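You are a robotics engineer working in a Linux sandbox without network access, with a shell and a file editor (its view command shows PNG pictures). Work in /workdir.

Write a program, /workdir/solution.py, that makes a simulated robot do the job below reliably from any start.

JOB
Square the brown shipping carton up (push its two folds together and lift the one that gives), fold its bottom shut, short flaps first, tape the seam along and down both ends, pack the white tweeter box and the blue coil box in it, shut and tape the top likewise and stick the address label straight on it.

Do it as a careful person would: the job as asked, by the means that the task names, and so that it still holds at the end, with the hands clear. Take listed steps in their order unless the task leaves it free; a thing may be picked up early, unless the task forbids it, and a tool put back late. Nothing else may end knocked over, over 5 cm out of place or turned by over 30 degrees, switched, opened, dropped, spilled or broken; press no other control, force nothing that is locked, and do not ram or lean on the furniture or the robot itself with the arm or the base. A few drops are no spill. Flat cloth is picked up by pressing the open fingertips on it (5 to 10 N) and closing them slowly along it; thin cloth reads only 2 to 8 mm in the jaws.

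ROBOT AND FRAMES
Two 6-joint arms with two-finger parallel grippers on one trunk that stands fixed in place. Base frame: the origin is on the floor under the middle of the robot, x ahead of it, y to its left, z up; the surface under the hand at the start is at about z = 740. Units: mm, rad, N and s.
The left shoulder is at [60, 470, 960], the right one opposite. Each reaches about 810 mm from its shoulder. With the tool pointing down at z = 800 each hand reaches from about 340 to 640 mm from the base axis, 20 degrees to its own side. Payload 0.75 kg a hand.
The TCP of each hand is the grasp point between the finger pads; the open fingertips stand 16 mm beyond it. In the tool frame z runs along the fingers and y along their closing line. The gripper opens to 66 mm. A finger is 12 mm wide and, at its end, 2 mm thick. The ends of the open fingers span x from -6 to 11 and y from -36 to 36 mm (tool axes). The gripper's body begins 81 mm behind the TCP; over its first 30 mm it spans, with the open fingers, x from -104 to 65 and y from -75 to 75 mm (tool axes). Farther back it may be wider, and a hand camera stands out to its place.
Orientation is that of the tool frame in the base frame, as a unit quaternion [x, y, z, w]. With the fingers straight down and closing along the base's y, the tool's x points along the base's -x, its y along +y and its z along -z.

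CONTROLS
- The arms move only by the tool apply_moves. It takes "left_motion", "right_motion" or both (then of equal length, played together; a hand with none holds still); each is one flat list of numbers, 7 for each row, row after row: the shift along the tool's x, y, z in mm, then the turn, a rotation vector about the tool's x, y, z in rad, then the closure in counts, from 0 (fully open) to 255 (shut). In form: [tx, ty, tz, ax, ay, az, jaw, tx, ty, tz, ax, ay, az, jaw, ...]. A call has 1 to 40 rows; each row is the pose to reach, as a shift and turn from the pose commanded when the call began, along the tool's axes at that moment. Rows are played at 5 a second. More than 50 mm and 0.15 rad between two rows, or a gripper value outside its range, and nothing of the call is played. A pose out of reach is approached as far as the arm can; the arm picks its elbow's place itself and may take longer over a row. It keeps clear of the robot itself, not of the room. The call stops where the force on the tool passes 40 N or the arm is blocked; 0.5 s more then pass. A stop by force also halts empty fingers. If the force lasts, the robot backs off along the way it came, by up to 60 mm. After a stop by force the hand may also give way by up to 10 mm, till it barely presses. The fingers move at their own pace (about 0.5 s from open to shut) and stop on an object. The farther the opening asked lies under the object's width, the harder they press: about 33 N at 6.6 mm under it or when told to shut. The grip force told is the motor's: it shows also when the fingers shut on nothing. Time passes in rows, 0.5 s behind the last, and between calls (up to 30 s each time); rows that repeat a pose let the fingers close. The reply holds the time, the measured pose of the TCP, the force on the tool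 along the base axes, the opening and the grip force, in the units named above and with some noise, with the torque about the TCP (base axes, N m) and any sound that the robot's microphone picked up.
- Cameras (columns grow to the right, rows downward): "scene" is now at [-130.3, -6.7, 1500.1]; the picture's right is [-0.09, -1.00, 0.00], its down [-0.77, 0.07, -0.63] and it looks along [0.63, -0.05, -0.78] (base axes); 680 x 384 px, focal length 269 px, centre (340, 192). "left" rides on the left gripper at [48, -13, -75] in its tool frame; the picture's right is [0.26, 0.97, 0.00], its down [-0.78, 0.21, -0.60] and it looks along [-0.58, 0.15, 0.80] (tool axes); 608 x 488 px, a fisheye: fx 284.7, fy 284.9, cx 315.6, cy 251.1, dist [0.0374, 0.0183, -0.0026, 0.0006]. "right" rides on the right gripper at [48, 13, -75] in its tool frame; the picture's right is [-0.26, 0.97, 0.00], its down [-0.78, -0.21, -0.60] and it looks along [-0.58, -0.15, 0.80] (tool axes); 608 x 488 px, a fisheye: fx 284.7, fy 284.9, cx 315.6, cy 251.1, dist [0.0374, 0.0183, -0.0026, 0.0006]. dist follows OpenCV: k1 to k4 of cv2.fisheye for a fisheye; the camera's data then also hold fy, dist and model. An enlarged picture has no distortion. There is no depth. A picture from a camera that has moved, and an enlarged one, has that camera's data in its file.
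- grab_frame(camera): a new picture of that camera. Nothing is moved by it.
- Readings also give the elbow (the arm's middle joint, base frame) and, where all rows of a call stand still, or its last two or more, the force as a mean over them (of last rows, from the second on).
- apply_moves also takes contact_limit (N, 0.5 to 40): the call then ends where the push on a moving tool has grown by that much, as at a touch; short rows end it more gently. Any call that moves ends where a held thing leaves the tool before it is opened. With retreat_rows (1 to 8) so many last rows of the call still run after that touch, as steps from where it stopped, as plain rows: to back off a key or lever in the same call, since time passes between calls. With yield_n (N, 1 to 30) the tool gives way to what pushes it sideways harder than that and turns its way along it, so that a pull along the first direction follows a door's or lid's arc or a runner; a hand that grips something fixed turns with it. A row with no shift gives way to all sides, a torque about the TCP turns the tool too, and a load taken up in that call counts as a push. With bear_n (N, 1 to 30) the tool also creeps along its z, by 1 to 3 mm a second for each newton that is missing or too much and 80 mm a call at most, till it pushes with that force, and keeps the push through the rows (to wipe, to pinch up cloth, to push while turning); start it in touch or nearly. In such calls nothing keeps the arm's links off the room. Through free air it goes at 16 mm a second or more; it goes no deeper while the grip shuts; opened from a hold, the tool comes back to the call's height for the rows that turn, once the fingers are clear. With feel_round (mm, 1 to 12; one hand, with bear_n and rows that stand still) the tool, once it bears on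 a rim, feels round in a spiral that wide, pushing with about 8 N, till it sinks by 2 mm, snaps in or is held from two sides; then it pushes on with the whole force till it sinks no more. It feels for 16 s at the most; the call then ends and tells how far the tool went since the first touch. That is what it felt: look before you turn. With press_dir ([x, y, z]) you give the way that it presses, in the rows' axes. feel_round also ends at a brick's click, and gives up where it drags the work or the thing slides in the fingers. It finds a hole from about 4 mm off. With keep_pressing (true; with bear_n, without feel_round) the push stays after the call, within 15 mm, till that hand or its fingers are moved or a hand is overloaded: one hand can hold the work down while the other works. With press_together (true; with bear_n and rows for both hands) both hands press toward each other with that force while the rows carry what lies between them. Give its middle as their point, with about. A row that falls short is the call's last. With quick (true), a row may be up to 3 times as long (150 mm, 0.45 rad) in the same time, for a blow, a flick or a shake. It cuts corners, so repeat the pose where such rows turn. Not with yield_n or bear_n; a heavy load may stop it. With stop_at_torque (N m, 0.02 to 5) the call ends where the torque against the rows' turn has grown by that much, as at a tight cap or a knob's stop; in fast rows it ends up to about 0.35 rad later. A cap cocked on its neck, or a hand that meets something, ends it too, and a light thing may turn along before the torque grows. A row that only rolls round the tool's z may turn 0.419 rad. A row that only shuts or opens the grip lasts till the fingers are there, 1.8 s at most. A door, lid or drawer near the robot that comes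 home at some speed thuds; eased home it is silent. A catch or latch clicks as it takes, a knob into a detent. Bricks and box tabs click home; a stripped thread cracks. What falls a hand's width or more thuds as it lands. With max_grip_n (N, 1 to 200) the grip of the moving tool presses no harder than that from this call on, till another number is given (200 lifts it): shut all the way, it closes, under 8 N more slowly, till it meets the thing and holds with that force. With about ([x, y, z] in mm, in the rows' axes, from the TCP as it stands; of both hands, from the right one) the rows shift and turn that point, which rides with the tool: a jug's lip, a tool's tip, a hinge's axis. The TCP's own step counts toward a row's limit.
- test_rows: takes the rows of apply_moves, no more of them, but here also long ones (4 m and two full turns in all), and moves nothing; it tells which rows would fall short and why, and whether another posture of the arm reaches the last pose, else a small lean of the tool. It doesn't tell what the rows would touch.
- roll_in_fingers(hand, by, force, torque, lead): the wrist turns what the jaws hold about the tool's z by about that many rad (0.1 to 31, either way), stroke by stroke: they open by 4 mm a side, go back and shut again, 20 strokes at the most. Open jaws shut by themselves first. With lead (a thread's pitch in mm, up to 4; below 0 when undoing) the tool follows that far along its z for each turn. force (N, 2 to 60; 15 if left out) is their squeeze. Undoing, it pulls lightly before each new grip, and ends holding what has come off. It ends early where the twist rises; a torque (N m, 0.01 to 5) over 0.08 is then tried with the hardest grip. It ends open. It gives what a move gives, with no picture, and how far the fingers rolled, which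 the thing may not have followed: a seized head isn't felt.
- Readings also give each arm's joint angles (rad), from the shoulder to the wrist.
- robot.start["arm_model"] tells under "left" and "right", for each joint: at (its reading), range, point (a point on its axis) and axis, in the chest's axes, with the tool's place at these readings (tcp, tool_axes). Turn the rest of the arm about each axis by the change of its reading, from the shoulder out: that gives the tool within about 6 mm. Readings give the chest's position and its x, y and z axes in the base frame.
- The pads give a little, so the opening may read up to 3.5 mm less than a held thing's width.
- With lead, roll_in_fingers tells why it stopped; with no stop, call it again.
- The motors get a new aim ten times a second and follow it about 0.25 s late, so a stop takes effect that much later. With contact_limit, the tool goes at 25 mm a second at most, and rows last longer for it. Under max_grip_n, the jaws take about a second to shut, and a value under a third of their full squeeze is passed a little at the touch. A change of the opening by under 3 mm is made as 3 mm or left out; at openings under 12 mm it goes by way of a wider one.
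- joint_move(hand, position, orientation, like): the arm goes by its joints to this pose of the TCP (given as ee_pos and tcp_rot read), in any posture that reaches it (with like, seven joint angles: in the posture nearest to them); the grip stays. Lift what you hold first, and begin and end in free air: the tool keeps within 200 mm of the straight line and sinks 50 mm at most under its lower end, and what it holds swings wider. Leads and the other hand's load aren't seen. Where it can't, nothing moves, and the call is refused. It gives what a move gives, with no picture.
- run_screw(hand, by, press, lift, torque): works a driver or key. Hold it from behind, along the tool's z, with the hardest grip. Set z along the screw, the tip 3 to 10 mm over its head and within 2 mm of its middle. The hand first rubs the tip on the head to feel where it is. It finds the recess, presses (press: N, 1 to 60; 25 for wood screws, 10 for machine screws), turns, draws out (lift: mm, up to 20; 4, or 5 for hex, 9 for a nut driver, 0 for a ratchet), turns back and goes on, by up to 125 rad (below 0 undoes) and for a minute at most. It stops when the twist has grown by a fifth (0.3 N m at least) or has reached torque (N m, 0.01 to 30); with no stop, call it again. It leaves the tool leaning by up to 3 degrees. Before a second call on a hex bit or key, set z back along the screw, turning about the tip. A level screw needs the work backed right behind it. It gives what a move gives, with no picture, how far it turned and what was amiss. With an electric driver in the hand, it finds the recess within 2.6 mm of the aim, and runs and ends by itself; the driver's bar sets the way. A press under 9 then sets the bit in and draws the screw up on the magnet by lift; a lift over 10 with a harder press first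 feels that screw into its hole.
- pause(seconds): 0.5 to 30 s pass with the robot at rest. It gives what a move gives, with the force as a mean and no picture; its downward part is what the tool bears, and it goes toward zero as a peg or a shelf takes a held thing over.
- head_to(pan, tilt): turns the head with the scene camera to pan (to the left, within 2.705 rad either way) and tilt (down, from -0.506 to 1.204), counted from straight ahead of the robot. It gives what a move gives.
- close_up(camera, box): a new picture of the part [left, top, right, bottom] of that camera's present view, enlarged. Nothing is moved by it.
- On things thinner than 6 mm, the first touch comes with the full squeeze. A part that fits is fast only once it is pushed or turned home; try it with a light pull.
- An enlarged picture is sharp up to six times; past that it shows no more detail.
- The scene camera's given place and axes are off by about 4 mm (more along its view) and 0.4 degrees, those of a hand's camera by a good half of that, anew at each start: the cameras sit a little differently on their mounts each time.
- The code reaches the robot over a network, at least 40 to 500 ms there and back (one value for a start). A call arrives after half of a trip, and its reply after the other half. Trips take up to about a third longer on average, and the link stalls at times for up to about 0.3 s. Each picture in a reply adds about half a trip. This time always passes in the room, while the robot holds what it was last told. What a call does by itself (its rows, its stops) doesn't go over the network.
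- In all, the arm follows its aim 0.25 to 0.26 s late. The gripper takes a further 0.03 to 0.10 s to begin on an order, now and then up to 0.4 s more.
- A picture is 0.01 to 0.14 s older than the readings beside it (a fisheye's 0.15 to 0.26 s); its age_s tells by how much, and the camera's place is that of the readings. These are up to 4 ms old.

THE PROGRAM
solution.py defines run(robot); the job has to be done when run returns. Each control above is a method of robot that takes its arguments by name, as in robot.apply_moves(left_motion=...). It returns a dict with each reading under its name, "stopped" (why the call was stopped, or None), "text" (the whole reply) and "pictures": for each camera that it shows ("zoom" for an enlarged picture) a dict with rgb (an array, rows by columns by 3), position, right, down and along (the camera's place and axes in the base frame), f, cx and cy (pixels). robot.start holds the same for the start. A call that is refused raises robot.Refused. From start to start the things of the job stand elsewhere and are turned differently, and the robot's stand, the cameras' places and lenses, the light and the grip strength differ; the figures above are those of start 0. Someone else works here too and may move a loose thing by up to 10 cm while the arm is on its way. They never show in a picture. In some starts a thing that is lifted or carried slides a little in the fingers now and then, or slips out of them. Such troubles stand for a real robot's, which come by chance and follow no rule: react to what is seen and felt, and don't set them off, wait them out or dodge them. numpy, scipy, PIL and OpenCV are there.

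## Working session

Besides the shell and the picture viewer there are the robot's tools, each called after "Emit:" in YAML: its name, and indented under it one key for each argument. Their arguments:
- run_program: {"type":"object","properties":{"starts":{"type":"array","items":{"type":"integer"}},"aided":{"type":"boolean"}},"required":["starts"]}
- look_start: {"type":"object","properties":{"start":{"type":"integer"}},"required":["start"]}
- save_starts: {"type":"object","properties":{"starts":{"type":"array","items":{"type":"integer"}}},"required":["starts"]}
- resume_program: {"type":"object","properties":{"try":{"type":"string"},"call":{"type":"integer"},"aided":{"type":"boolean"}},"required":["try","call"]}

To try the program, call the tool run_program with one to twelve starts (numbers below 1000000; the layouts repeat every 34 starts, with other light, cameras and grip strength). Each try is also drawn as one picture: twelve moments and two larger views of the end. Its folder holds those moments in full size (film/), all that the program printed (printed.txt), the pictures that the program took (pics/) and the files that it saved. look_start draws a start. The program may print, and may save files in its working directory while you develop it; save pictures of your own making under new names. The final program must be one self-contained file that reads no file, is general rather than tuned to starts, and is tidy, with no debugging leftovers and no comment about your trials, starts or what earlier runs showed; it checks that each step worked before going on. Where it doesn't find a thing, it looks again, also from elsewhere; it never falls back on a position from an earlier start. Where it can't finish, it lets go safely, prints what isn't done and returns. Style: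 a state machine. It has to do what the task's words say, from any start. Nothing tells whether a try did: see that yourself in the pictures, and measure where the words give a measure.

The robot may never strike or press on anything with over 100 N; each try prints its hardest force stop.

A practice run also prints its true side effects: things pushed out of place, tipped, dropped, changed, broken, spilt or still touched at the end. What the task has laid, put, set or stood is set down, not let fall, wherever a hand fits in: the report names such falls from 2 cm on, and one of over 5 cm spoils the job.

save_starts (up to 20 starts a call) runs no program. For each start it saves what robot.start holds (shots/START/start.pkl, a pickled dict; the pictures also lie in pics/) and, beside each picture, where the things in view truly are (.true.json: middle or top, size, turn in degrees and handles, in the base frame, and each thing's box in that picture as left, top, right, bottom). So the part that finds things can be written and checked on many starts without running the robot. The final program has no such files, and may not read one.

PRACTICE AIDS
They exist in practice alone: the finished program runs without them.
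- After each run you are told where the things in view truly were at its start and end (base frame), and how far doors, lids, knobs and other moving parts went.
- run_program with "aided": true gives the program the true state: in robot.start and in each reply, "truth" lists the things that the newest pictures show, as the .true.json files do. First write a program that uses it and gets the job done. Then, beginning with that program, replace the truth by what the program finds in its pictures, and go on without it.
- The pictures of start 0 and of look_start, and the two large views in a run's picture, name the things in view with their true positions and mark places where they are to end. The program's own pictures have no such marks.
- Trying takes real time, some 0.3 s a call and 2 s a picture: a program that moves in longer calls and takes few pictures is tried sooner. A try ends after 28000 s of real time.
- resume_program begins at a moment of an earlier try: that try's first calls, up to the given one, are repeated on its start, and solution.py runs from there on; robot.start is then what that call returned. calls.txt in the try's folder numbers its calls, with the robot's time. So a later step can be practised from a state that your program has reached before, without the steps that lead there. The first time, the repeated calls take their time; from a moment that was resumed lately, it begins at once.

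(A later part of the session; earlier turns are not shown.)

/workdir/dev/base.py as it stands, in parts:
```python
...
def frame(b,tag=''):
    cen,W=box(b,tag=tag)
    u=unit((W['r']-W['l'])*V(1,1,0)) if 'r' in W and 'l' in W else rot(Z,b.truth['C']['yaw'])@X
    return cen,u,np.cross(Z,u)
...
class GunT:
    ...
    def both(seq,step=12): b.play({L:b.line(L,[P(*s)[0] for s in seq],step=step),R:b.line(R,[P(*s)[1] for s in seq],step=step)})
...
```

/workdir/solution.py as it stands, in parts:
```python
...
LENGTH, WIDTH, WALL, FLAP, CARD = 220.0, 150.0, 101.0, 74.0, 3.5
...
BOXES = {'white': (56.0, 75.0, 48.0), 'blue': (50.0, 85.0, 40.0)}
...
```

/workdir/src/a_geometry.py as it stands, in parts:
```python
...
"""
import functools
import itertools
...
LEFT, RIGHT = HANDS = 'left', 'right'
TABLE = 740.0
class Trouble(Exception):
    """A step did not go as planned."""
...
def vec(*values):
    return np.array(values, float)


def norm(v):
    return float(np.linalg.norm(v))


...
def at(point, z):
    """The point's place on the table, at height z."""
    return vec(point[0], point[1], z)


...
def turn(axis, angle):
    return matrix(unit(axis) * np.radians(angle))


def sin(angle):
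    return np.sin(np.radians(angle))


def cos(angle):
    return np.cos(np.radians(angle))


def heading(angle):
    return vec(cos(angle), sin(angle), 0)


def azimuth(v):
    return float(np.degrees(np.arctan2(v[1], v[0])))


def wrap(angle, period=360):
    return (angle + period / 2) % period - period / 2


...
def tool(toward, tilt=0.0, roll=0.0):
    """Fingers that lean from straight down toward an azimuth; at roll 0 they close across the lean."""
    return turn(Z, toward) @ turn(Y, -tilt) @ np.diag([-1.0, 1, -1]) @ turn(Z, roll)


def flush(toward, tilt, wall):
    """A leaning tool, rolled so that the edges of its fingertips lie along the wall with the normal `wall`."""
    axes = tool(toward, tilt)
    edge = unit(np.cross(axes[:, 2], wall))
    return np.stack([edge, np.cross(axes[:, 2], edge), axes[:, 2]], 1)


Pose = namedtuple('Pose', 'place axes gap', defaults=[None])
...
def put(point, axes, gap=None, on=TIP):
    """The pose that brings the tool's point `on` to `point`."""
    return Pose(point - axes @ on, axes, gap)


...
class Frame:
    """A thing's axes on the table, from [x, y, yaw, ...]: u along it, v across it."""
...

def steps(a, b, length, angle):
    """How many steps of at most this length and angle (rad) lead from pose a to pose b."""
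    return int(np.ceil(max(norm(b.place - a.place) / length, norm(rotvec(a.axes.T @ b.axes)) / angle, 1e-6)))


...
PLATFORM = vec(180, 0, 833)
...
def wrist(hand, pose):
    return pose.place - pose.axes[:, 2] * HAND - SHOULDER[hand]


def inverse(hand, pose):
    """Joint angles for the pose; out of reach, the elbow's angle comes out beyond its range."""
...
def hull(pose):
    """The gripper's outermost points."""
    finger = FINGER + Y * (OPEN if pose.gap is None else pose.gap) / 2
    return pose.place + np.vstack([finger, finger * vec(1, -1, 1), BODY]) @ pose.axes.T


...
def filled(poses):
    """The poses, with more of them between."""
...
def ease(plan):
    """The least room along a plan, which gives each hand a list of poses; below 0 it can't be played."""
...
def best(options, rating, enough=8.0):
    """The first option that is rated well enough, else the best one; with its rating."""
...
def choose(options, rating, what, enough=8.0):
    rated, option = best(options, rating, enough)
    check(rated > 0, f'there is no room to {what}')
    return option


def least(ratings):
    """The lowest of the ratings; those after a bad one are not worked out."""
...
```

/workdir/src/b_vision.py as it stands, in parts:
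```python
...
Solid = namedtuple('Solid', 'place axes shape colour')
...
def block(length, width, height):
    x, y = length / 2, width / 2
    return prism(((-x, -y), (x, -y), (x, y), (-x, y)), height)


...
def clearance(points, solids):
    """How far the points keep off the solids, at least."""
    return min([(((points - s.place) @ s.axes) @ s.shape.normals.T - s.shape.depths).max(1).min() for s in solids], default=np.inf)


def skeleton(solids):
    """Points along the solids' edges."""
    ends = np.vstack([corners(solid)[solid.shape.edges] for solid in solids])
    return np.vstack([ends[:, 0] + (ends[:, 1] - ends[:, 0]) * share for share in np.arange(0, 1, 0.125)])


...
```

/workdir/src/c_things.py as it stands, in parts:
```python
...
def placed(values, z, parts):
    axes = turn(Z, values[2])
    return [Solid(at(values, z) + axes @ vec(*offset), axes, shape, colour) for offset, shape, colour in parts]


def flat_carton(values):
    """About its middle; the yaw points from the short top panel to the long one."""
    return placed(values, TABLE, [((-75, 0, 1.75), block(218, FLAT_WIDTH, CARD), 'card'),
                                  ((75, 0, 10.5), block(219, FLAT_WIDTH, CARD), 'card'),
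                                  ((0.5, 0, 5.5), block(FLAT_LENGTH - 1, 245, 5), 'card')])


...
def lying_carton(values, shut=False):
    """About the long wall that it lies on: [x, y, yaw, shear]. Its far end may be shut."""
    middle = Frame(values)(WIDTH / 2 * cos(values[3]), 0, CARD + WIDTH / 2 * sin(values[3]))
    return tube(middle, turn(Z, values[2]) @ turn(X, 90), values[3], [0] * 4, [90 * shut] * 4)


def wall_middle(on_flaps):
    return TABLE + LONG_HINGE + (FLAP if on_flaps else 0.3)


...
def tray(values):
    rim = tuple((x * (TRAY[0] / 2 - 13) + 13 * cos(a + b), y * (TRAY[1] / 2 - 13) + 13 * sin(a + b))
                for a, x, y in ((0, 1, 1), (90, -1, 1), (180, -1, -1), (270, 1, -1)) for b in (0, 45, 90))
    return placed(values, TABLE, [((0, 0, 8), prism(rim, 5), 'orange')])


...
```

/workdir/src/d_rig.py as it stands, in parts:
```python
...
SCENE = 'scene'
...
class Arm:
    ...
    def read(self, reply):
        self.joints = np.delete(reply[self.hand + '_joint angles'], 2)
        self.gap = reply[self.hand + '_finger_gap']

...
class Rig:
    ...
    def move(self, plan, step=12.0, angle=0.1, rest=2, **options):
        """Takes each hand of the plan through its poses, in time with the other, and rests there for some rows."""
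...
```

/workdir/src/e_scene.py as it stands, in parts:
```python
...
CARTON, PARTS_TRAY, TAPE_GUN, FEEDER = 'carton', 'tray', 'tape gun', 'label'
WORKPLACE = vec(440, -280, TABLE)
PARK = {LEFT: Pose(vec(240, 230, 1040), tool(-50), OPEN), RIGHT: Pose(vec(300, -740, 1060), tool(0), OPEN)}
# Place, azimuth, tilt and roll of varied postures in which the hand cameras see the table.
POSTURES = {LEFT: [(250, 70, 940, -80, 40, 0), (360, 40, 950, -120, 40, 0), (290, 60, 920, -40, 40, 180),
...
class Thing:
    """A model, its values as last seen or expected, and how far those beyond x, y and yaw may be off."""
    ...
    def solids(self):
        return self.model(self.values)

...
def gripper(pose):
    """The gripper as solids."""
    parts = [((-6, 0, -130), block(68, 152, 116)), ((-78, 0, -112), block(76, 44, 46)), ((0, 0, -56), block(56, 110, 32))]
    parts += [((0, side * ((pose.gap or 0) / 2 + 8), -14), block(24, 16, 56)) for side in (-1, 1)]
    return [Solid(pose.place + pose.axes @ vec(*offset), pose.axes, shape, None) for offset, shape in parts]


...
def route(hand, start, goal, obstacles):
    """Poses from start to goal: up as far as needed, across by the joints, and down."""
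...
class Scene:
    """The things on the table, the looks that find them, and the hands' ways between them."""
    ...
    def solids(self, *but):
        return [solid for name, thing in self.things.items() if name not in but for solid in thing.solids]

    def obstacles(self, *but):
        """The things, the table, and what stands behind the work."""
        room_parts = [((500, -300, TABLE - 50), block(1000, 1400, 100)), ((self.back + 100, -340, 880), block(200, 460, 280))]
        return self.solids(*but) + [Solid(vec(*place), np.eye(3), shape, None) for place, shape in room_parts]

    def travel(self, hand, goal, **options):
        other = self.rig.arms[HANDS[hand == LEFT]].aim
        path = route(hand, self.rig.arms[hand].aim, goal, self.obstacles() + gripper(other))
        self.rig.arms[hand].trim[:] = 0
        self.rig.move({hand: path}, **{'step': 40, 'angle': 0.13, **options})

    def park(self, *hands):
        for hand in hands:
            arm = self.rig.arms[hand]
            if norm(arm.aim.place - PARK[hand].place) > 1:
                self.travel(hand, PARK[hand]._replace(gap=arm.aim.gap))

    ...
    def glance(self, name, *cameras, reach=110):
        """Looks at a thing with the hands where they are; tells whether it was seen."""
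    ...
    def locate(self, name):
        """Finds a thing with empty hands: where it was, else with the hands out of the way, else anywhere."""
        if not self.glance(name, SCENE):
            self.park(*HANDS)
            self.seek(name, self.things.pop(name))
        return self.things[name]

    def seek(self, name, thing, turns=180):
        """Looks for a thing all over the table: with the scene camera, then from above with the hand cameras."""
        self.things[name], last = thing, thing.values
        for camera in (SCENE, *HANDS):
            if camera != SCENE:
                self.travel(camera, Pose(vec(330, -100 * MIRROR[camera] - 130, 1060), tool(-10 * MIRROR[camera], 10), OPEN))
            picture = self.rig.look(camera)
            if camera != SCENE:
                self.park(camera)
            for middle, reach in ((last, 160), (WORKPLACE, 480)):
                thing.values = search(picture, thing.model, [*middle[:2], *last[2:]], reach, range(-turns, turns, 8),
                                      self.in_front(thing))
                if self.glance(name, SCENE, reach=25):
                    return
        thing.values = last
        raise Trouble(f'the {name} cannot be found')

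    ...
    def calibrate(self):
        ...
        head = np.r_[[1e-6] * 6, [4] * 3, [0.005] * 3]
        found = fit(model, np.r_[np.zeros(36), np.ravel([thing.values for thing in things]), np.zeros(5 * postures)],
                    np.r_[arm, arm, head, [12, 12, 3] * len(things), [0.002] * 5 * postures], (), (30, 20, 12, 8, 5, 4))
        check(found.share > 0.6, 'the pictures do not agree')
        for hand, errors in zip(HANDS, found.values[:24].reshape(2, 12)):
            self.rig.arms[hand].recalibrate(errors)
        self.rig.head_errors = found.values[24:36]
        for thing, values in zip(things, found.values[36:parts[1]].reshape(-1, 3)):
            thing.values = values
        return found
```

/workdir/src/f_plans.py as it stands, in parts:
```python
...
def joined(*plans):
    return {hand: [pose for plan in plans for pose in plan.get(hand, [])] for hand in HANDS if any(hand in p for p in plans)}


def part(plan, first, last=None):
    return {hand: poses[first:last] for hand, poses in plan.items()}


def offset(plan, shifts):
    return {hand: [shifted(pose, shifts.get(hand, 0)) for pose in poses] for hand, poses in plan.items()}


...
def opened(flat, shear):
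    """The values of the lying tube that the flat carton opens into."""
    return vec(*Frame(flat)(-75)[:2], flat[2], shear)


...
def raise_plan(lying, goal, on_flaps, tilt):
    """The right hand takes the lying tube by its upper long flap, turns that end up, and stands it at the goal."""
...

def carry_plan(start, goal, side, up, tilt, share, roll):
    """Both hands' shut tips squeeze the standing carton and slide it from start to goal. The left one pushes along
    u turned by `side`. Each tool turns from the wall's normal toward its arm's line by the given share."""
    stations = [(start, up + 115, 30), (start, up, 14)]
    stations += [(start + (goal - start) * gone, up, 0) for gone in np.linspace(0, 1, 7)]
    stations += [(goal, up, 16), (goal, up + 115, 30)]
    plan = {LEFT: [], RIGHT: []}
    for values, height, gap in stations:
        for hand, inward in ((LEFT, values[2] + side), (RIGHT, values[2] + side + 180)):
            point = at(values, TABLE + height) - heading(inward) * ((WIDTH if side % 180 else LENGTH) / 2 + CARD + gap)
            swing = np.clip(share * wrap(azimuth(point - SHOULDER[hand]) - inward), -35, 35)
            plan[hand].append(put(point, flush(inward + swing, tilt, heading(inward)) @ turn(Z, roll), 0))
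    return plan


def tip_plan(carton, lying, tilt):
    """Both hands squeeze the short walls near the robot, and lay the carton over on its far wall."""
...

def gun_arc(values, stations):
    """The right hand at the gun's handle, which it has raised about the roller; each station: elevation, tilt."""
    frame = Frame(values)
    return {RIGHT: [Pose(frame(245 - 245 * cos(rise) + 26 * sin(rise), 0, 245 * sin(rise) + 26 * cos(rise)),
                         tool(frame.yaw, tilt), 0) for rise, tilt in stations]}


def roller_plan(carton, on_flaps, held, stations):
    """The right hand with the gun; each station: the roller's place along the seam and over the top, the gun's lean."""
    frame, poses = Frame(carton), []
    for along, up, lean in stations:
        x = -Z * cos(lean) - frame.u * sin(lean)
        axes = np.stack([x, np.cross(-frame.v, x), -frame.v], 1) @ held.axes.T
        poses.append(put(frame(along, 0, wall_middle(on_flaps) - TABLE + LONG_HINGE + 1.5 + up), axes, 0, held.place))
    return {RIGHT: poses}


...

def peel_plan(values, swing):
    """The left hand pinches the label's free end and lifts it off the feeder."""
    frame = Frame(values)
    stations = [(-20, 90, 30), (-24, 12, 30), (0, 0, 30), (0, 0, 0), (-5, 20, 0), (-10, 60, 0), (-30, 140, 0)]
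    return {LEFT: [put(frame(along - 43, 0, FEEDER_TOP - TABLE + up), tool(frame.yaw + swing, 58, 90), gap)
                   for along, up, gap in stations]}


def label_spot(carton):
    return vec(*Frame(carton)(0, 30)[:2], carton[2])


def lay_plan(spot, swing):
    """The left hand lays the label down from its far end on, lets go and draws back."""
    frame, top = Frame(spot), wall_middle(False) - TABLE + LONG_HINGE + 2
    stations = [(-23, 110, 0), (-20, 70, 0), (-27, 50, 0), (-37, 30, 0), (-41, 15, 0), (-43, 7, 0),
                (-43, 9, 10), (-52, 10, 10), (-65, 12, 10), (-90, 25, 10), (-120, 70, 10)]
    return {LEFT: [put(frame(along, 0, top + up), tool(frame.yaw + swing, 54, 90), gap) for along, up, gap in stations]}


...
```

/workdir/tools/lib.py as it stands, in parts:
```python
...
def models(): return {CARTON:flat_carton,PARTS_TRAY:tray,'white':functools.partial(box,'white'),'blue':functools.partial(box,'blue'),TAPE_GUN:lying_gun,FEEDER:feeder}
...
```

```bash
cd /workdir && python3 - <<'E'
def sub(f,a,b):
    s=open(f).read();assert s.count(a)==1,(f,a,s.count(a));open(f,'w').write(s.replace(a,b))
sub('src/f_plans.py','np.stack([x, np.cross(-frame.v, x), -frame.v], 1)','np.stack([x, np.cross(frame.v, x), frame.v], 1)')
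e='src/e_scene.py'
s=open(e).read();i=s.index('    def obstacles(');j=s.index('    def park(')
s=s[:i]+'''    def obstacles(self, *but):
        """The things, and what stands behind the work."""
        return self.solids(*but) + [Solid(vec(self.back + 100, -340, 880), np.eye(3), block(200, 460, 280), None)]

    def travel(self, hand, goal, **options):
        """Takes a hand through free air to the goal; after a stop it goes on slowly."""
        arm, other = self.rig.arms[hand], self.rig.arms[HANDS[hand == LEFT]]
        for step in (40, 15):
            arm.trim[:] = 0
            path = route(hand, arm.aim, goal, [TABLE_TOP, *self.obstacles(), *gripper(other.aim)])
            with contextlib.suppress(Stopped):
                return self.rig.move({hand: path}, step, 0.13, **options)
        raise Trouble(f'the {hand} hand is held up on its way')

'''+s[j:]
s=s.replace("WORKPLACE = vec(440, -280, TABLE)\n","WORKPLACE = vec(440, -280, TABLE)\nTABLE_TOP = Solid(WORKPLACE - Z * 50, np.eye(3), block(1000, 1400, 100), None)\n")
s=s.replace('''            thing.values = values
        return found
''','''            thing.values = values
''')
s=s.replace('''    def seek(self, name''','''    def reach_for(self, name, planner):
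        """Takes the hands to the start of the plan for a thing, and follows the thing if it is moved meanwhile."""
        thing = self.locate(name)
        for _ in range(4):
            plan, before = planner(thing.values), thing.values
            for hand, poses in plan.items():
                self.travel(hand, poses[0], rest=4)
            if not self.glance(name, SCENE, *plan):
                self.park(*HANDS)
                self.locate(name)
            elif apart(thing.values, before) < 12:
                return offset(plan, dict.fromkeys(plan, at(thing.values - before, 0)))
        raise Trouble(f'the {name} does not stay in its place')

    def seek(self, name''')
open(e,'w').write(s)
sub('src/a_geometry.py','import functools','import contextlib\nimport functools')
sub('src/a_geometry.py','''def steps(a, b''','''def apart(a, b):
    """How far two [x, y, yaw, ...] differ; a degree counts as 3 mm."""
    return norm((a[:3] - b[:3]) * vec(1, 1, 3))


def steps(a, b''')
E
cat > src/g_planner.py <<'E'


# ---------------------------------------------------------------- choosing spots and postures

PLENTY = 8.0
IN_LINE = Pose(vec(4, -37, 242), np.stack([Z, Y, -X], 1))     # the roller and the gun's axes, in the tool's axes
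ROLLER_WAY = [(80, 60, 35), (-20, 45, 25), (-20, 30, 22), (-20, -3, 22), (112, -3, 22), (120, 25, 45), (145, 5, 72),
              (140, -5, 72), (112, 0, 72), (112, -45, 72), (150, -45, 60), (235, -10, 35)]


def grid(*ranges):
    return [vec(*values) for values in itertools.product(*ranges)]


def nearest(spots, values):
    return sorted(spots, key=lambda spot: apart(spot, values))


def body(carton):
    """The standing carton as one solid."""
    return placed(carton, TABLE, [((0, 0, 90), block(LENGTH + 2 * CARD, WIDTH + 2 * CARD, 180), None)])


class Planner:
    """Chooses where the work is done and how the hands are held. Ratings count degrees, or steps of 2 mm."""

    def __init__(self, scene):
        self.scene = scene

    def spare(self, plan, *but):
        """The least room along a plan: for the joints, and between the hands and all but the named things."""
        points = np.vstack([hull(pose) for poses in plan.values() for pose in filled(poses)])
        return min(ease(plan), clearance(points, self.scene.obstacles(*but)) / 2)

    def free(self, solids, *but):
        """The room between these solids and the robot, or all but the named things."""
        others, points = self.scene.obstacles(*but), skeleton(solids)
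        return min(clearance(points, others), clearance(skeleton(others), solids), points[:, 0].min() - PLATFORM[0]) / 2

    def suit(self, planner, options, *but):
        """The plan in which each hand has the option that suits it; with its rating."""
        plans = [planner(*option) for option in options]
        rated = {hand: best((plan[hand] for plan in plans), lambda poses: self.spare({hand: poses}, *but)) for hand in plans[0]}
        return min(rating for rating, _ in rated.values()), {hand: poses for hand, (_, poses) in rated.items()}

    def sliding(self, start, goal):
        options = itertools.product((15, 22), (90, -90))
        return self.suit(functools.partial(rim_plan, start, goal), options, PARTS_TRAY, *BOXES)

    def dragging(self, start, goal):
        return self.suit(functools.partial(drag_plan, start, goal), [(90,), (0,), (180,), (-90,)], CARTON)

    def squaring(self, flat):
        return self.suit(functools.partial(square_plan, flat), itertools.product((0, 20, 35), (35, 41)), CARTON)

    def raising(self, lying, goal, on_flaps):
        return self.suit(functools.partial(raise_plan, lying, goal, on_flaps), [(50,), (42,)], CARTON)

    def short_flaps(self, carton, on_flaps):
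        return self.suit(functools.partial(short_flap_plan, carton, on_flaps), [(28,), (35,)], CARTON)

    def long_flaps(self, carton, on_flaps):
        return self.suit(functools.partial(long_flap_plan, carton, on_flaps), [()], CARTON)

    def carrying(self, start, goal, side, up):
        options = itertools.product((42, 52), (0, 0.6), (0, 180))
        return self.suit(functools.partial(carry_plan, start, goal, side, up), options, CARTON)

    def tipping(self, carton, lying):
        return self.suit(functools.partial(tip_plan, carton, lying), [(40,), (48,)], CARTON)

    def packing(self, name, values, carton, floor):
        options = itertools.product((20, 15), (90, -90))
        return self.suit(functools.partial(pack_plan, name, values, carton, floor), options, CARTON, PARTS_TRAY, *BOXES)

    def labelling(self, values, carton):
        return self.suit(lambda swing: joined(peel_plan(values, swing), lay_plan(label_spot(carton), swing)),
                         [(0,), (-10,), (10,), (-20,)], FEEDER, CARTON)

    def stands(self, carton):
        """The room for the standing carton; it may overhang the table a little."""
        return min(self.free(body(carton), CARTON), (carton[0] - self.scene.front - 35) / 2)

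    def tray_room(self, start, goal):
        def ratings():
            extent = skeleton(tray(goal))
            yield min(self.scene.left + 45 - extent[:, 1].max(), extent[:, 0].min() - self.scene.front + 45) / 2
            for share in (1, 0.66, 0.33):
                yield self.free(tray(start + (goal - start) * share), PARTS_TRAY, *BOXES) * 2
            yield self.sliding(start, goal)[0]

        return least(ratings())

    def tray_away(self, start):
        """The spot farthest to the left that the tray can be slid to."""
        far = 15 - skeleton(tray(start))[:, 1].min()
        spots = [start + vec(x, y, 0) for y in np.arange(far, 20, -12) for x in (0, -20)]
        rating, spot = best(spots, lambda goal: self.tray_room(start, goal), 6)
        return spot if rating > 0 else start

    def flat_room(self, flat):
        """The room to square the flat carton at this spot, and to take it up from there."""
        def ratings():
            yield (flat[0] - self.scene.front - 70) / 2
            yield self.free(flat_carton(flat), CARTON)
            yield self.free(lying_carton(opened(flat, 134)), CARTON)
            yield max(ease(part(raise_plan(opened(flat, 90), flat, True, tilt), 0, 4)) for tilt in (50, 42))
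            yield self.squaring(flat)[0]

        return least(ratings())

    def flat_spot(self, flat):
        spots = grid(range(330, 480, 20), range(-420, -280, 20), (-110, -100, -90, -80, -70))
        return choose(nearest(spots, flat), self.flat_room, 'square the carton')

    def work_room(self, carton, on_flaps):
        """The room to fold and tape the carton at this spot."""
        def ratings():
            yield self.stands(carton)
            yield self.long_flaps(carton, on_flaps)[0]
            yield self.short_flaps(carton, on_flaps)[0]
            yield ease(roller_plan(carton, on_flaps, IN_LINE, ROLLER_WAY))

        return least(ratings())

    def work_spot(self, on_flaps):
        spots = nearest(grid(range(300, 400, 12), range(-220, -130, 10), (-90, -98)), vec(325, -200, -90))
        return choose(spots, lambda spot: self.work_room(spot, on_flaps), 'fold and tape the carton')

    def stroke(self, start, goal, up):
        """The squeeze that takes the carton to the goal, else the one that turns it farthest: its end, side and plan."""
        turning = goal[2] - start[2]
        ends = [goal] if abs(turning) < 90 else []
        ends += [vec(*spot[:2], start[2] + np.sign(turning) * angle) for angle in range(90, 14, -15) if angle < abs(turning)
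                 for spot in nearest(grid((335, 360, 385), (-190, -220, -250), [0]), vec(*start[:2], 0))[:6]]

        def ratings(end, side):
            for share in (1, 0.75, 0.5, 0.25):
                yield self.stands(start + (end - start) * share) * 2
            yield self.carrying(start, end, side, up)[0]

        options = [(end, side) for end in ends for side in (0, 90, 180, 270)
                   if all(abs(wrap(values[2] + side + 70)) < 60 for values in (start, end))]
        end, side = choose(options, lambda option: least(ratings(*option)), 'move the carton', 4)
        return end, side, self.carrying(start, end, side, up)[1]

    def lying_spot(self, carton):
        """Where the carton is laid over, to be taken up by its other end."""
        def ratings(lying):
            yield self.free(lying_carton(lying, True), CARTON)
            yield ease(part(raise_plan(lying, carton, False, 50), 0, 4))
            yield self.tipping(carton, lying)[0]

        spots = grid(range(380, 480, 20), range(-280, -170, 20), (-90, -100), [90])
        return choose(nearest(spots, carton + vec(110, 0, 0)), lambda spot: least(ratings(spot)), 'lay the carton over')
E
cat > scratch/t11.py <<'E'
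import sys;sys.path.insert(0,'/workdir/tools')
from lib import *
L=pickle.load(open('scratch/layouts.pkl','rb'))
def tr(f,*a):
    t=time.time()
    try: r=f(*a)
    except Trouble as e: r=None
    return r,time.time()-t
for s in (map(int,sys.argv[1:]) if sys.argv[1:] else range(34)):
    V,(fr,le,ba)=L[s];sc=Scene(None);sc.front,sc.left,sc.back=fr,le,ba;sc.things={k:Thing(m,V[k]) for k,m in models().items()};P=Planner(sc);T=sc.things
    a=P.tray_away(T[PARTS_TRAY].values);d=a-T[PARTS_TRAY].values
    for k in (PARTS_TRAY,*BOXES): T[k].values=T[k].values+d
    f,t1=tr(P.flat_spot,T[CARTON].values);w,t2=tr(P.work_spot,True)
    out=f'{s} tray {d[:2].round()} flat {f} {P.flat_room(f) if f is not None else 0:.0f} ({t1:.0f}s) work {w} {P.work_room(w,True) if w is not None else 0:.0f} ({t2:.0f}s)'
    if w is not None:
        c=w-vec(0,0,180);t=time.time()
        for k in range(6):
            r,_=tr(P.stroke,c,w,120)
            if r is None: out+=' X';break
            c=r[0];out+=' %d,%d,%d'%tuple(c)
            if apart(c,w)<1: break
        out+=' (%.0fs)'%(time.time()-t);l,t3=tr(P.lying_spot,w);out+=f' lying {l} ({t3:.0f}s) lab {P.labelling(V[FEEDER],w)[0]:.0f}'
    print(out,flush=True)
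E
timeout 500 python3 scratch/t11.py 27 0 2
```

```text
27 tray [ 0. 49.] flat [ 350. -320.  -90.] 6 (2s) work [ 324. -180.  -90.] 9 (1s) 335,-190,-225 335,-190,-210 X (7s) lying None (2s) lab -501
0 tray [  0. 144.] flat [ 390. -340.  -90.] 6 (3s) work [ 324. -180.  -90.] 9 (0s) 335,-190,-225 335,-190,-210 X (9s) lying None (3s) lab -501
2 tray [ 0. 63.] flat [ 430. -300.  -80.] 8 (1s) work [ 372. -190.  -90.] 9 (1s) 360,-190,-195 360,-190,-105 372,-190,-90 (1s) lying None (2s) lab 1
```

```bash
cd /workdir && cat > scratch/t12.py <<'E'
import sys;sys.path.insert(0,'/workdir/tools')
from lib import *
def show(name,plan):
    for h,P in plan.items():
        F=filled(P);Q=np.degrees([inverse(h,p) for p in F]);print('%-10s'%name,h[0],'ease %4.0f'%ease({h:P}),Q.min(0).round().astype(int),Q.max(0).round().astype(int),'r',int(min(norm(wrist(h,p)[:2]) for p in F)))
if __name__=='__main__':
  for c in ((335,-190),(335,-230)):
   for up in (120,60):
    for h in HANDS:
     for half in (0,90):
      out=[]
      for inw in range(-130,1,15):
        v=vec(*c,inw-half)
        r=max((ease({h:carry_plan(v,v,half,up,t,s,ro)[h][:3]}),t,s,ro) for t in (35,42,52) for s in (0,0.6) for ro in (0,180))
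        out.append('%d:%d(%d,%d,%d)'%(inw,r[0],r[1],r[2]>0,r[3]>0))
      print(c,up,h[0],half,*out)
  w=vec(324,-180,-90);show('tip',tip_plan(w,vec(440,-220,-90,90),40));show('tip',tip_plan(w,vec(400,-200,-90,90),48))
  show('peel',peel_plan(vec(507,14,-33),0));show('peel',peel_plan(vec(518,11,-8),0));show('lay',lay_plan(label_spot(w),0))
E
python3 scratch/t12.py
```

```text
(335, -190) 120 l 0 -130:19(52,1,1) -115:25(35,1,0) -100:27(52,0,0) -85:24(35,0,1) -70:11(35,0,1) -55:11(35,0,1) -40:8(35,1,1) -25:6(35,0,1) -10:2(42,1,1)
(335, -190) 120 l 90 -130:18(52,1,0) -115:23(42,1,0) -100:25(35,1,0) -85:25(35,0,1) -70:13(35,0,0) -55:13(35,1,1) -40:11(35,0,1) -25:8(35,1,0) -10:7(42,1,1)
(335, -190) 120 r 0 -130:-15(35,0,1) -115:-2(35,0,1) -100:18(35,0,1) -85:29(52,0,1) -70:41(35,0,1) -55:42(42,1,1) -40:43(35,1,1) -25:32(35,1,1) -10:18(35,1,1)
(335, -190) 120 r 90 -130:-4(35,0,1) -115:5(35,0,1) -100:21(35,0,1) -85:28(35,0,1) -70:39(42,0,1) -55:36(35,1,1) -40:44(42,1,1) -25:37(35,1,1) -10:26(35,1,1)
(335, -190) 60 l 0 -130:13(52,1,1) -115:20(35,1,0) -100:21(42,0,0) -85:17(35,0,0) -70:4(35,0,0) -55:-6(35,1,1) -40:-6(35,1,0) -25:-8(35,0,1) -10:-8(35,1,1)
(335, -190) 60 l 90 -130:12(52,1,1) -115:18(42,1,0) -100:19(35,1,0) -85:19(35,0,0) -70:8(35,0,0) -55:0(35,1,0) -40:-4(35,1,1) -25:-8(35,0,1) -10:-8(35,1,1)
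(335, -190) 60 r 0 -130:-15(35,0,1) -115:-2(35,0,1) -100:13(35,0,1) -85:29(52,0,1) -70:42(35,0,1) -55:39(52,1,1) -40:39(35,1,1) -25:31(35,1,1) -10:23(35,1,1)
(335, -190) 60 r 90 -130:-9(35,0,1) -115:4(35,0,1) -100:15(35,0,1) -85:28(52,0,1) -70:39(42,0,1) -55:39(35,0,1) -40:41(35,1,1) -25:35(35,1,1) -10:28(35,1,1)
(335, -230) 120 l 0 -130:4(52,1,1) -115:20(42,1,0) -100:24(35,1,0) -85:24(35,0,1) -70:11(35,0,1) -55:11(35,0,1) -40:8(35,1,1) -25:6(35,1,1) -10:1(52,1,1)
(335, -230) 120 l 90 -130:0(52,1,1) -115:17(52,1,0) -100:20(42,1,0) -85:22(42,0,1) -70:13(35,0,0) -55:13(35,1,1) -40:10(35,1,1) -25:6(42,1,1) -10:1(52,1,1)
(335, -230) 120 r 0 -130:-21(35,0,1) -115:-4(35,0,1) -100:18(35,0,1) -85:29(52,0,1) -70:38(35,0,1) -55:43(35,1,1) -40:41(35,1,1) -25:31(35,1,1) -10:20(35,1,1)
(335, -230) 120 r 90 -130:-11(35,0,1) -115:1(35,0,1) -100:19(35,0,1) -85:28(35,0,1) -70:38(42,0,1) -55:36(35,1,1) -40:44(35,1,1) -25:35(35,1,1) -10:25(35,1,1)
(335, -230) 60 l 0 -130:6(52,1,1) -115:15(42,1,0) -100:18(35,1,0) -85:18(35,0,0) -70:4(35,0,0) -55:-6(35,1,1) -40:-5(35,1,0) -25:-8(35,1,1) -10:-12(42,1,1)
(335, -230) 60 l 90 -130:3(52,1,1) -115:13(52,1,0) -100:15(42,1,0) -85:16(42,0,0) -70:8(35,0,0) -55:0(35,1,0) -40:-4(35,1,1) -25:-8(35,1,1) -10:-12(42,1,1)
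(335, -230) 60 r 0 -130:-21(35,0,1) -115:-4(35,0,1) -100:13(35,0,1) -85:29(52,0,1) -70:42(35,0,1) -55:42(42,1,1) -40:39(35,1,1) -25:32(35,1,1) -10:25(35,1,1)
(335, -230) 60 r 90 -130:-11(35,0,1) -115:1(35,0,1) -100:15(35,0,1) -85:28(52,0,1) -70:39(42,0,1) -55:40(35,0,1) -40:42(35,1,1) -25:36(35,1,1) -10:30(35,1,1)
tip        l ease  -81 [ 42  10 -46 -48   7  42] [ 71 101 106  47 107 107] r 391
tip        r ease   -0 [ -3 -29  64  38  44 -35] [ 13  51 151  58 124  28] r 188
tip        l ease -499 [  42    9   51 -179    1 -123] [ 69  54 111 176  69  51] r 374
tip        r ease    5 [ -1 -29  79  40  44 -35] [ 13  44 151  58 118  24] r 188
peel       l ease    8 [  52   16  103 -136   17    8] [ 54  38 109 -87  25  60] r 392
peel       l ease   21 [ 61  29  84 -84  43   6] [ 64  47  88 -68  50  28] r 470
lay        l ease -502 [  50   30   59   45   30 -177] [ 57  47  90  73  39 179] r 461
```

```bash
cd /workdir && cat > scratch/t13.py <<'E'
import sys;sys.path.insert(0,'/workdir/tools')
from lib import *
from t12 import show
for w in (vec(324,-180,-90),vec(372,-170,-90),vec(324,-180,-80)):
  for sw in (0,10):
    print(w,sw,[tuple(np.degrees(inverse(LEFT,p)[3:]).round().astype(int).tolist()) for p in lay_plan(label_spot(w),sw)[LEFT][::2]])
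for f in (vec(507,14,-33),vec(518,11,-8),vec(498,46,27),vec(461,-99,10),vec(606,-27,-13),vec(584,92,-28),vec(473,86,1)):
    print(f,[tuple(np.degrees(inverse(LEFT,p)[2:]).round().astype(int).tolist()) for p in peel_plan(f,0)[LEFT][::2]])
E
cd scratch && python3 t13.py
```

```text
[ 324. -180.  -90.] 0 [(45, 39, -149), (55, 33, -161), (64, 30, -173), (66, 30, -175), (71, 30, 179), (68, 34, 179)]
[ 324. -180.  -90.] 10 [(36, 28, -134), (49, 22, -149), (65, 19, -166), (68, 18, -169), (76, 19, -179), (71, 22, -176)]
[ 372. -170.  -90.] 0 [(44, 45, -149), (52, 39, -160), (60, 36, -170), (61, 36, -171), (65, 35, -177), (64, 39, -178)]
[ 372. -170.  -90.] 10 [(38, 34, -138), (48, 27, -151), (60, 24, -164), (62, 24, -166), (69, 24, -174), (67, 28, -174)]
[ 324. -180.  -80.] 0 [(37, 27, -136), (51, 21, -151), (68, 18, -170), (71, 18, -173), (80, 18, 177), (76, 20, -180)]
[ 324. -180.  -80.] 10 [(15, 21, -108), (27, 12, -121), (55, 7, -149), (63, 7, -157), (88, 7, 177), (76, 9, -172)]
[507.  14. -33.] [(107, -110, 18, 32), (103, -135, 23, 58), (104, -131, 22, 54), (107, -87, 17, 8)]
[518.  11.  -8.] [(87, -74, 47, 14), (84, -84, 43, 27), (85, -82, 44, 24), (86, -68, 50, 6)]
[498.  46.  27.] [(44, -58, 88, 11), (46, -59, 81, 19), (46, -59, 83, 18), (38, -58, 93, 5)]
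[461. -99.  10.] [(-45, -60, 104, -31), (-44, -58, 98, -25), (-42, -59, 99, -25), (-57, -64, 109, -41)]
[606. -27. -13.] [(65, -64, 39, -6), (59, -73, 36, 3), (61, -71, 36, 2), (65, -59, 42, -13)]
[584.  92. -28.] [(107, -124, 13, 41), (102, -150, 20, 68), (104, -146, 19, 64), (106, -90, 11, 7)]
[473.  86.   1.] [(102, -74, 55, 26), (100, -84, 51, 40), (101, -82, 51, 37), (100, -69, 58, 18)]
```

```bash
cd /workdir && python3 - <<'E'
def sub(f,a,b):
    s=open(f).read();assert s.count(a)==1,(f,a,s.count(a));open(f,'w').write(s.replace(a,b))
p='src/f_plans.py'
s=open(p).read();i=s.index('def carry_plan');j=s.index('def gun_arc')
s=s[:i]+'''def carry_plan(start, goal, side, up, lean, swing, roll):
    """Both hands' shut tips squeeze the standing carton and slide it from start to goal. The left one pushes along
    u turned by `side`. The tools lean off their walls, and swing by so much at most toward an easy azimuth."""
    stations = [(start, 195, 24), (start, up, 14)]
    stations += [(start + (goal - start) * gone, up, 0) for gone in np.linspace(0, 1, 7)]
    stations += [(goal, up, 16), (goal, 195, 24)]
    plan = {LEFT: [], RIGHT: []}
    for values, height, gap in stations:
        for hand, inward, easy in ((LEFT, values[2] + side, -75), (RIGHT, values[2] + side + 180, 120)):
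            point = at(values, TABLE + height) - heading(inward) * ((WIDTH if side % 180 else LENGTH) / 2 + CARD + gap)
            swung = np.clip(wrap(easy - inward), -swing, swing)
            axes = flush(inward + swung, np.degrees(np.arcsin(sin(lean) / cos(swung))), heading(inward))
            plan[hand].append(put(point, axes @ turn(Z, roll), 0))
    return plan


def tip_plan(carton, lying, lean, first, roll):
    """Both hands squeeze the short walls near the robot, and lay the carton over on its far wall. The tools turn
    along about its length, from the angle `first`."""
    start, end = Frame(carton), Frame(lying)
    top = wall_middle(True) - TABLE

    def pair(angle, gap, up):
        share = min(angle / 60, 1)
        foot = start(0, WIDTH / 2 + 1) * (1 - share) + end(0, -top) * share
        frame = Frame([*foot[:2], start.yaw + (end.yaw - start.yaw) * share])
        across, height = -137 * cos(angle) + (top + 6) * sin(angle), 137 * sin(angle) + (top + 6) * cos(angle)
        return {hand: put(frame(side * (LENGTH / 2 + CARD + gap), across, height + up),
                          turn(frame.u, first - 60 * share) @ tool(frame.yaw + 90 + 90 * side, lean, roll), 0)
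                for hand, side in ((LEFT, -1), (RIGHT, 1))}

    poses = [pair(0, 24, 70), pair(0, 14, 0), pair(0, 0, 0), *(pair(a, 0, 9) for a in (5, 15, 30, 45, 60)),
             *(pair(a, 0, 0) for a in (65, 75, 90)), pair(90, 16, 0), pair(90, 24, 60)]
    return {hand: [both[hand] for both in poses] for hand in HANDS}


'''+s[j:]
s=s.replace("def peel_plan(values, swing)","def peel_plan(values, swing, roll)").replace("tool(frame.yaw + swing, 58, 90)","tool(frame.yaw + swing, 55, roll)")
s=s.replace("def lay_plan(spot, swing)","def lay_plan(spot, swing, roll)").replace("tool(frame.yaw + swing, 54, 90)","tool(frame.yaw + swing, 49, roll)")
s=s.replace("[(-23, 110, 0), (-20, 70, 0), (-27, 50, 0)","[(-15, 115, 0), (-15, 75, 0), (-27, 50, 0)").replace("(-90, 25, 10), (-120, 70, 10)]","(-80, 25, 10), (-90, 70, 10)]")
open(p,'w').write(s)
g='src/g_planner.py'
sub(g,"itertools.product((42, 52), (0, 0.6), (0, 180))","itertools.product((33, 44), (0, 30), (0, 180))")
sub(g,"        return self.suit(functools.partial(tip_plan, carton, lying), [(40,), (48,)], CARTON)","        options = itertools.product((33, 38), (45, 30, 15, 5), (90, -90))\n        return self.suit(functools.partial(tip_plan, carton, lying), options, CARTON)")
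sub(g,'''        return self.suit(lambda swing: joined(peel_plan(values, swing), lay_plan(label_spot(carton), swing)),
                         [(0,), (-10,), (10,), (-20,)], FEEDER, CARTON)''','''        """The swing and roll that suit both for peeling the label and for laying it."""
        def rating(option):
            return min(self.spare(peel_plan(values, *option), FEEDER), ease(lay_plan(label_spot(carton), *option)))

        return best(itertools.product((0, -10, 10, -20), (90, -90)), rating, 5)''')
sub(g,"grid(range(380, 480, 20), range(-280, -170, 20), (-90, -100), [90])","grid(range(340, 460, 20), range(-240, -150, 20), (-90, -100), [90])")
sub(g,"carton + vec(110, 0, 0)","carton + vec(60, 0, 0)")
sub(g,"            yield self.free(lying_carton(lying, True), CARTON)","            yield (lying[0] - self.scene.front - 105) / 2\n            yield self.free(lying_carton(lying, True), CARTON)")
E
sed -i 's/lying {l} (/lying {l} {P.tipping(w,l)[0] if l is not None else 0:.0f} (/' scratch/t11.py; timeout 550 python3 scratch/t11.py 27 0 2
```

```text
27 tray [ 0. 49.] flat [ 350. -320.  -90.] 6 (1s) work [ 324. -180.  -90.] 9 (0s) 335,-190,-210 335,-190,-120 324,-180,-90 (1s) lying [ 380. -180.  -90.   90.] 5 (13s) lab 5
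0 tray [  0. 144.] flat [ 390. -340.  -90.] 6 (2s) work [ 324. -180.  -90.] 9 (0s) 335,-190,-210 335,-190,-120 324,-180,-90 (1s) lying [ 380. -180.  -90.   90.] 5 (13s) lab 5
2 tray [ 0. 63.] flat [ 430. -300.  -80.] 8 (1s) work [ 372. -190.  -90.] 9 (1s) 360,-190,-195 360,-190,-105 372,-190,-90 (0s) lying [ 440. -160.  -90.   90.] 7 (3s) lab -2
```

```bash
cd /workdir && sed -i "s/least(ratings(spot)), 'lay the carton over')/least(ratings(spot)), 'lay the carton over', 4)/" src/g_planner.py && timeout 570 python3 scratch/t11.py | sed 's/\. / /g; s/\.\]/]/g; s/  */ /g'
```

```text
0 tray [ 0 144] flat [ 390 -340 -90] 6 (2s) work [ 324 -180 -90] 9 (0s) 335,-190,-210 335,-190,-120 324,-180,-90 (1s) lying [ 380 -180 -90 90] 5 (0s) lab 5
1 tray [ 0 151] flat [ 450 -300 -80] 9 (0s) work [ 324 -180 -90] 9 (0s) 360,-190,-195 360,-190,-105 324,-180,-90 (0s) lying [ 380 -180 -90 90] 5 (0s) lab 6
2 tray [ 0 63] flat [ 430 -300 -80] 8 (1s) work [ 372 -190 -90] 9 (1s) 360,-190,-195 360,-190,-105 372,-190,-90 (0s) lying [ 440 -160 -90 90] 7 (1s) lab -2
3 tray [ 0 110] flat [ 430 -300 -80] 9 (0s) work [ 324 -180 -90] 9 (0s) 335,-190,-210 335,-190,-120 324,-180,-90 (1s) lying [ 380 -180 -90 90] 5 (0s) lab 6
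4 tray [ 0 36] flat None 0 (1s) work [ 300 -220 -98] 4 (0s) 360,-250,-233 335,-250,-203 335,-250,-173 X (1s) lying None 0 (1s) lab -74
5 tray [ 0 56] flat [ 450 -300 -80] 8 (0s) work [ 372 -190 -90] 9 (1s) 360,-190,-195 360,-190,-105 372,-190,-90 (0s) lying [ 440 -160 -90 90] 7 (1s) lab -2
6 tray [ 0 100] flat [ 430 -300 -90] 8 (1s) work [ 336 -180 -90] 9 (0s) 335,-190,-210 335,-190,-120 336,-180,-90 (1s) lying [ 400 -180 -90 90] 5 (0s) lab 7
7 tray [ 0 121] flat [ 430 -300 -80] 8 (1s) work [ 324 -180 -90] 9 (0s) 360,-190,-195 360,-190,-105 324,-180,-90 (0s) lying [ 380 -180 -90 90] 5 (0s) lab 5
8 tray [ 0 100] flat [ 410 -320 -90] 8 (4s) work [ 324 -180 -90] 9 (0s) 360,-190,-195 360,-190,-105 324,-180,-90 (0s) lying [ 380 -180 -90 90] 5 (0s) lab 5
9 tray [ 0 58] flat [ 410 -300 -80] 7 (2s) work [ 324 -180 -90] 9 (0s) 335,-190,-210 335,-190,-120 324,-180,-90 (1s) lying [ 380 -180 -90 90] 5 (0s) lab 5
10 tray [ 0 127] flat [ 410 -320 -90] 8 (2s) work [ 324 -180 -90] 9 (0s) 335,-190,-210 335,-190,-120 324,-180,-90 (1s) lying [ 380 -180 -90 90] 5 (0s) lab 5
11 tray [ 0 177] flat [ 410 -300 -80] 6 (2s) work [ 324 -180 -90] 9 (0s) 335,-190,-210 335,-190,-120 324,-180,-90 (1s) lying [ 380 -180 -90 90] 5 (0s) lab 4
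12 tray [ 0 93] flat [ 390 -340 -90] 6 (3s) work [ 324 -180 -90] 9 (0s) 335,-190,-210 335,-190,-120 324,-180,-90 (1s) lying [ 380 -180 -90 90] 5 (0s) lab 5
13 tray [ 0 84] flat [ 350 -340 -100] 6 (2s) work [ 324 -180 -90] 9 (0s) 335,-190,-210 335,-190,-120 324,-180,-90 (1s) lying [ 380 -180 -90 90] 5 (0s) lab 6
14 tray [ 0 74] flat [ 350 -340 -100] 6 (2s) work [ 324 -180 -90] 9 (0s) 335,-190,-210 335,-190,-120 324,-180,-90 (1s) lying [ 380 -180 -90 90] 5 (0s) lab 5
15 tray [ 0 137] flat [ 410 -300 -90] 8 (3s) work [ 324 -180 -90] 9 (0s) 335,-190,-210 335,-190,-120 324,-180,-90 (1s) lying [ 380 -180 -90 90] 5 (0s) lab 2
16 tray [ 0 75] flat [ 390 -340 -90] 6 (3s) work [ 324 -180 -90] 9 (0s) 335,-190,-210 335,-190,-120 324,-180,-90 (1s) lying [ 380 -180 -90 90] 5 (0s) lab 6
17 tray [ 0 134] flat [ 390 -320 -90] 7 (2s) work [ 324 -180 -90] 9 (0s) 335,-190,-210 335,-190,-120 324,-180,-90 (1s) lying [ 380 -180 -90 90] 5 (0s) lab 6
18 tray [ 0 131] flat [ 370 -340 -90] 6 (2s) work [ 324 -180 -90] 9 (0s) 335,-190,-210 335,-190,-120 324,-180,-90 (1s) lying [ 380 -180 -90 90] 5 (0s) lab 6
19 tray [ 0 94] flat [ 390 -340 -90] 6 (3s) work [ 324 -180 -90] 9 (0s) 360,-190,-195 360,-190,-105 324,-180,-90 (0s) lying [ 380 -180 -90 90] 5 (0s) lab 6
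20 tray [ 0 107] flat [ 350 -340 -100] 6 (2s) work [ 324 -180 -90] 9 (0s) 335,-190,-210 335,-190,-120 324,-180,-90 (1s) lying [ 380 -180 -90 90] 5 (0s) lab 6
21 tray [ 0 110] flat [ 410 -320 -90] 8 (2s) work [ 324 -180 -90] 9 (0s) 335,-190,-210 335,-190,-120 324,-180,-90 (1s) lying [ 380 -180 -90 90] 5 (0s) lab 6
22 tray [ 0 29] flat [ 410 -320 -90] 8 (3s) work [ 324 -180 -90] 9 (0s) 360,-190,-195 360,-190,-105 324,-180,-90 (0s) lying [ 380 -180 -90 90] 5 (0s) lab 5
23 tray [ 0 151] flat [ 410 -320 -90] 8 (2s) work [ 324 -180 -90] 9 (0s) 335,-190,-210 335,-190,-120 324,-180,-90 (1s) lying [ 380 -180 -90 90] 5 (0s) lab 6
24 tray [ 0 133] flat [ 410 -300 -80] 9 (3s) work [ 372 -190 -90] 9 (1s) 360,-190,-195 360,-190,-105 372,-190,-90 (0s) lying [ 440 -160 -90 90] 7 (1s) lab -28
25 tray [ 0 180] flat [ 350 -340 -100] 6 (2s) work [ 324 -180 -90] 9 (0s) 335,-190,-210 335,-190,-120 324,-180,-90 (1s) lying [ 380 -180 -90 90] 5 (0s) lab 5
26 tray [ 0 153] flat [ 370 -320 -100] 7 (2s) work [ 324 -180 -90] 9 (0s) 335,-190,-210 335,-190,-120 324,-180,-90 (1s) lying [ 380 -180 -90 90] 5 (0s) lab 6
27 tray [ 0 49] flat [ 350 -320 -90] 6 (1s) work [ 324 -180 -90] 9 (0s) 335,-190,-210 335,-190,-120 324,-180,-90 (1s) lying [ 380 -180 -90 90] 5 (0s) lab 5
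28 tray [ 0 69] flat [ 410 -300 -90] 9 (1s) work [ 324 -180 -90] 9 (0s) 335,-190,-210 335,-190,-120 324,-180,-90 (1s) lying [ 380 -180 -90 90] 5 (0s) lab 6
29 tray [ 0 176] flat [ 390 -340 -90] 6 (2s) work [ 324 -180 -90] 9 (0s) 335,-190,-210 335,-190,-120 324,-180,-90 (1s) lying [ 380 -180 -90 90] 5 (0s) lab 6
30 tray [ 0 177] flat [ 370 -320 -100] 6 (2s) work [ 324 -180 -90] 9 (0s) 335,-190,-210 335,-190,-120 324,-180,-90 (1s) lying [ 380 -180 -90 90] 5 (0s) lab 6
31 tray [ 0 100] flat [ 350 -340 -90] 5 (4s) work [ 324 -180 -90] 9 (0s) 360,-190,-195 360,-190,-105 324,-180,-90 (0s) lying [ 400 -180 -90 90] 5 (0s) lab 6
32 tray [ 0 62] flat [ 350 -340 -100] 6 (2s) work [ 324 -180 -90] 9 (0s) 335,-190,-210 335,-190,-120 324,-180,-90 (1s) lying [ 380 -180 -90 90] 5 (0s) lab 5
33 tray [0 0] flat [ 350 -340 -100] 6 (2s) work [ 324 -180 -90] 9 (0s) 335,-190,-210 335,-190,-120 324,-180,-90 (1s) lying [ 380 -180 -90 90] 5 (0s) lab 6
```

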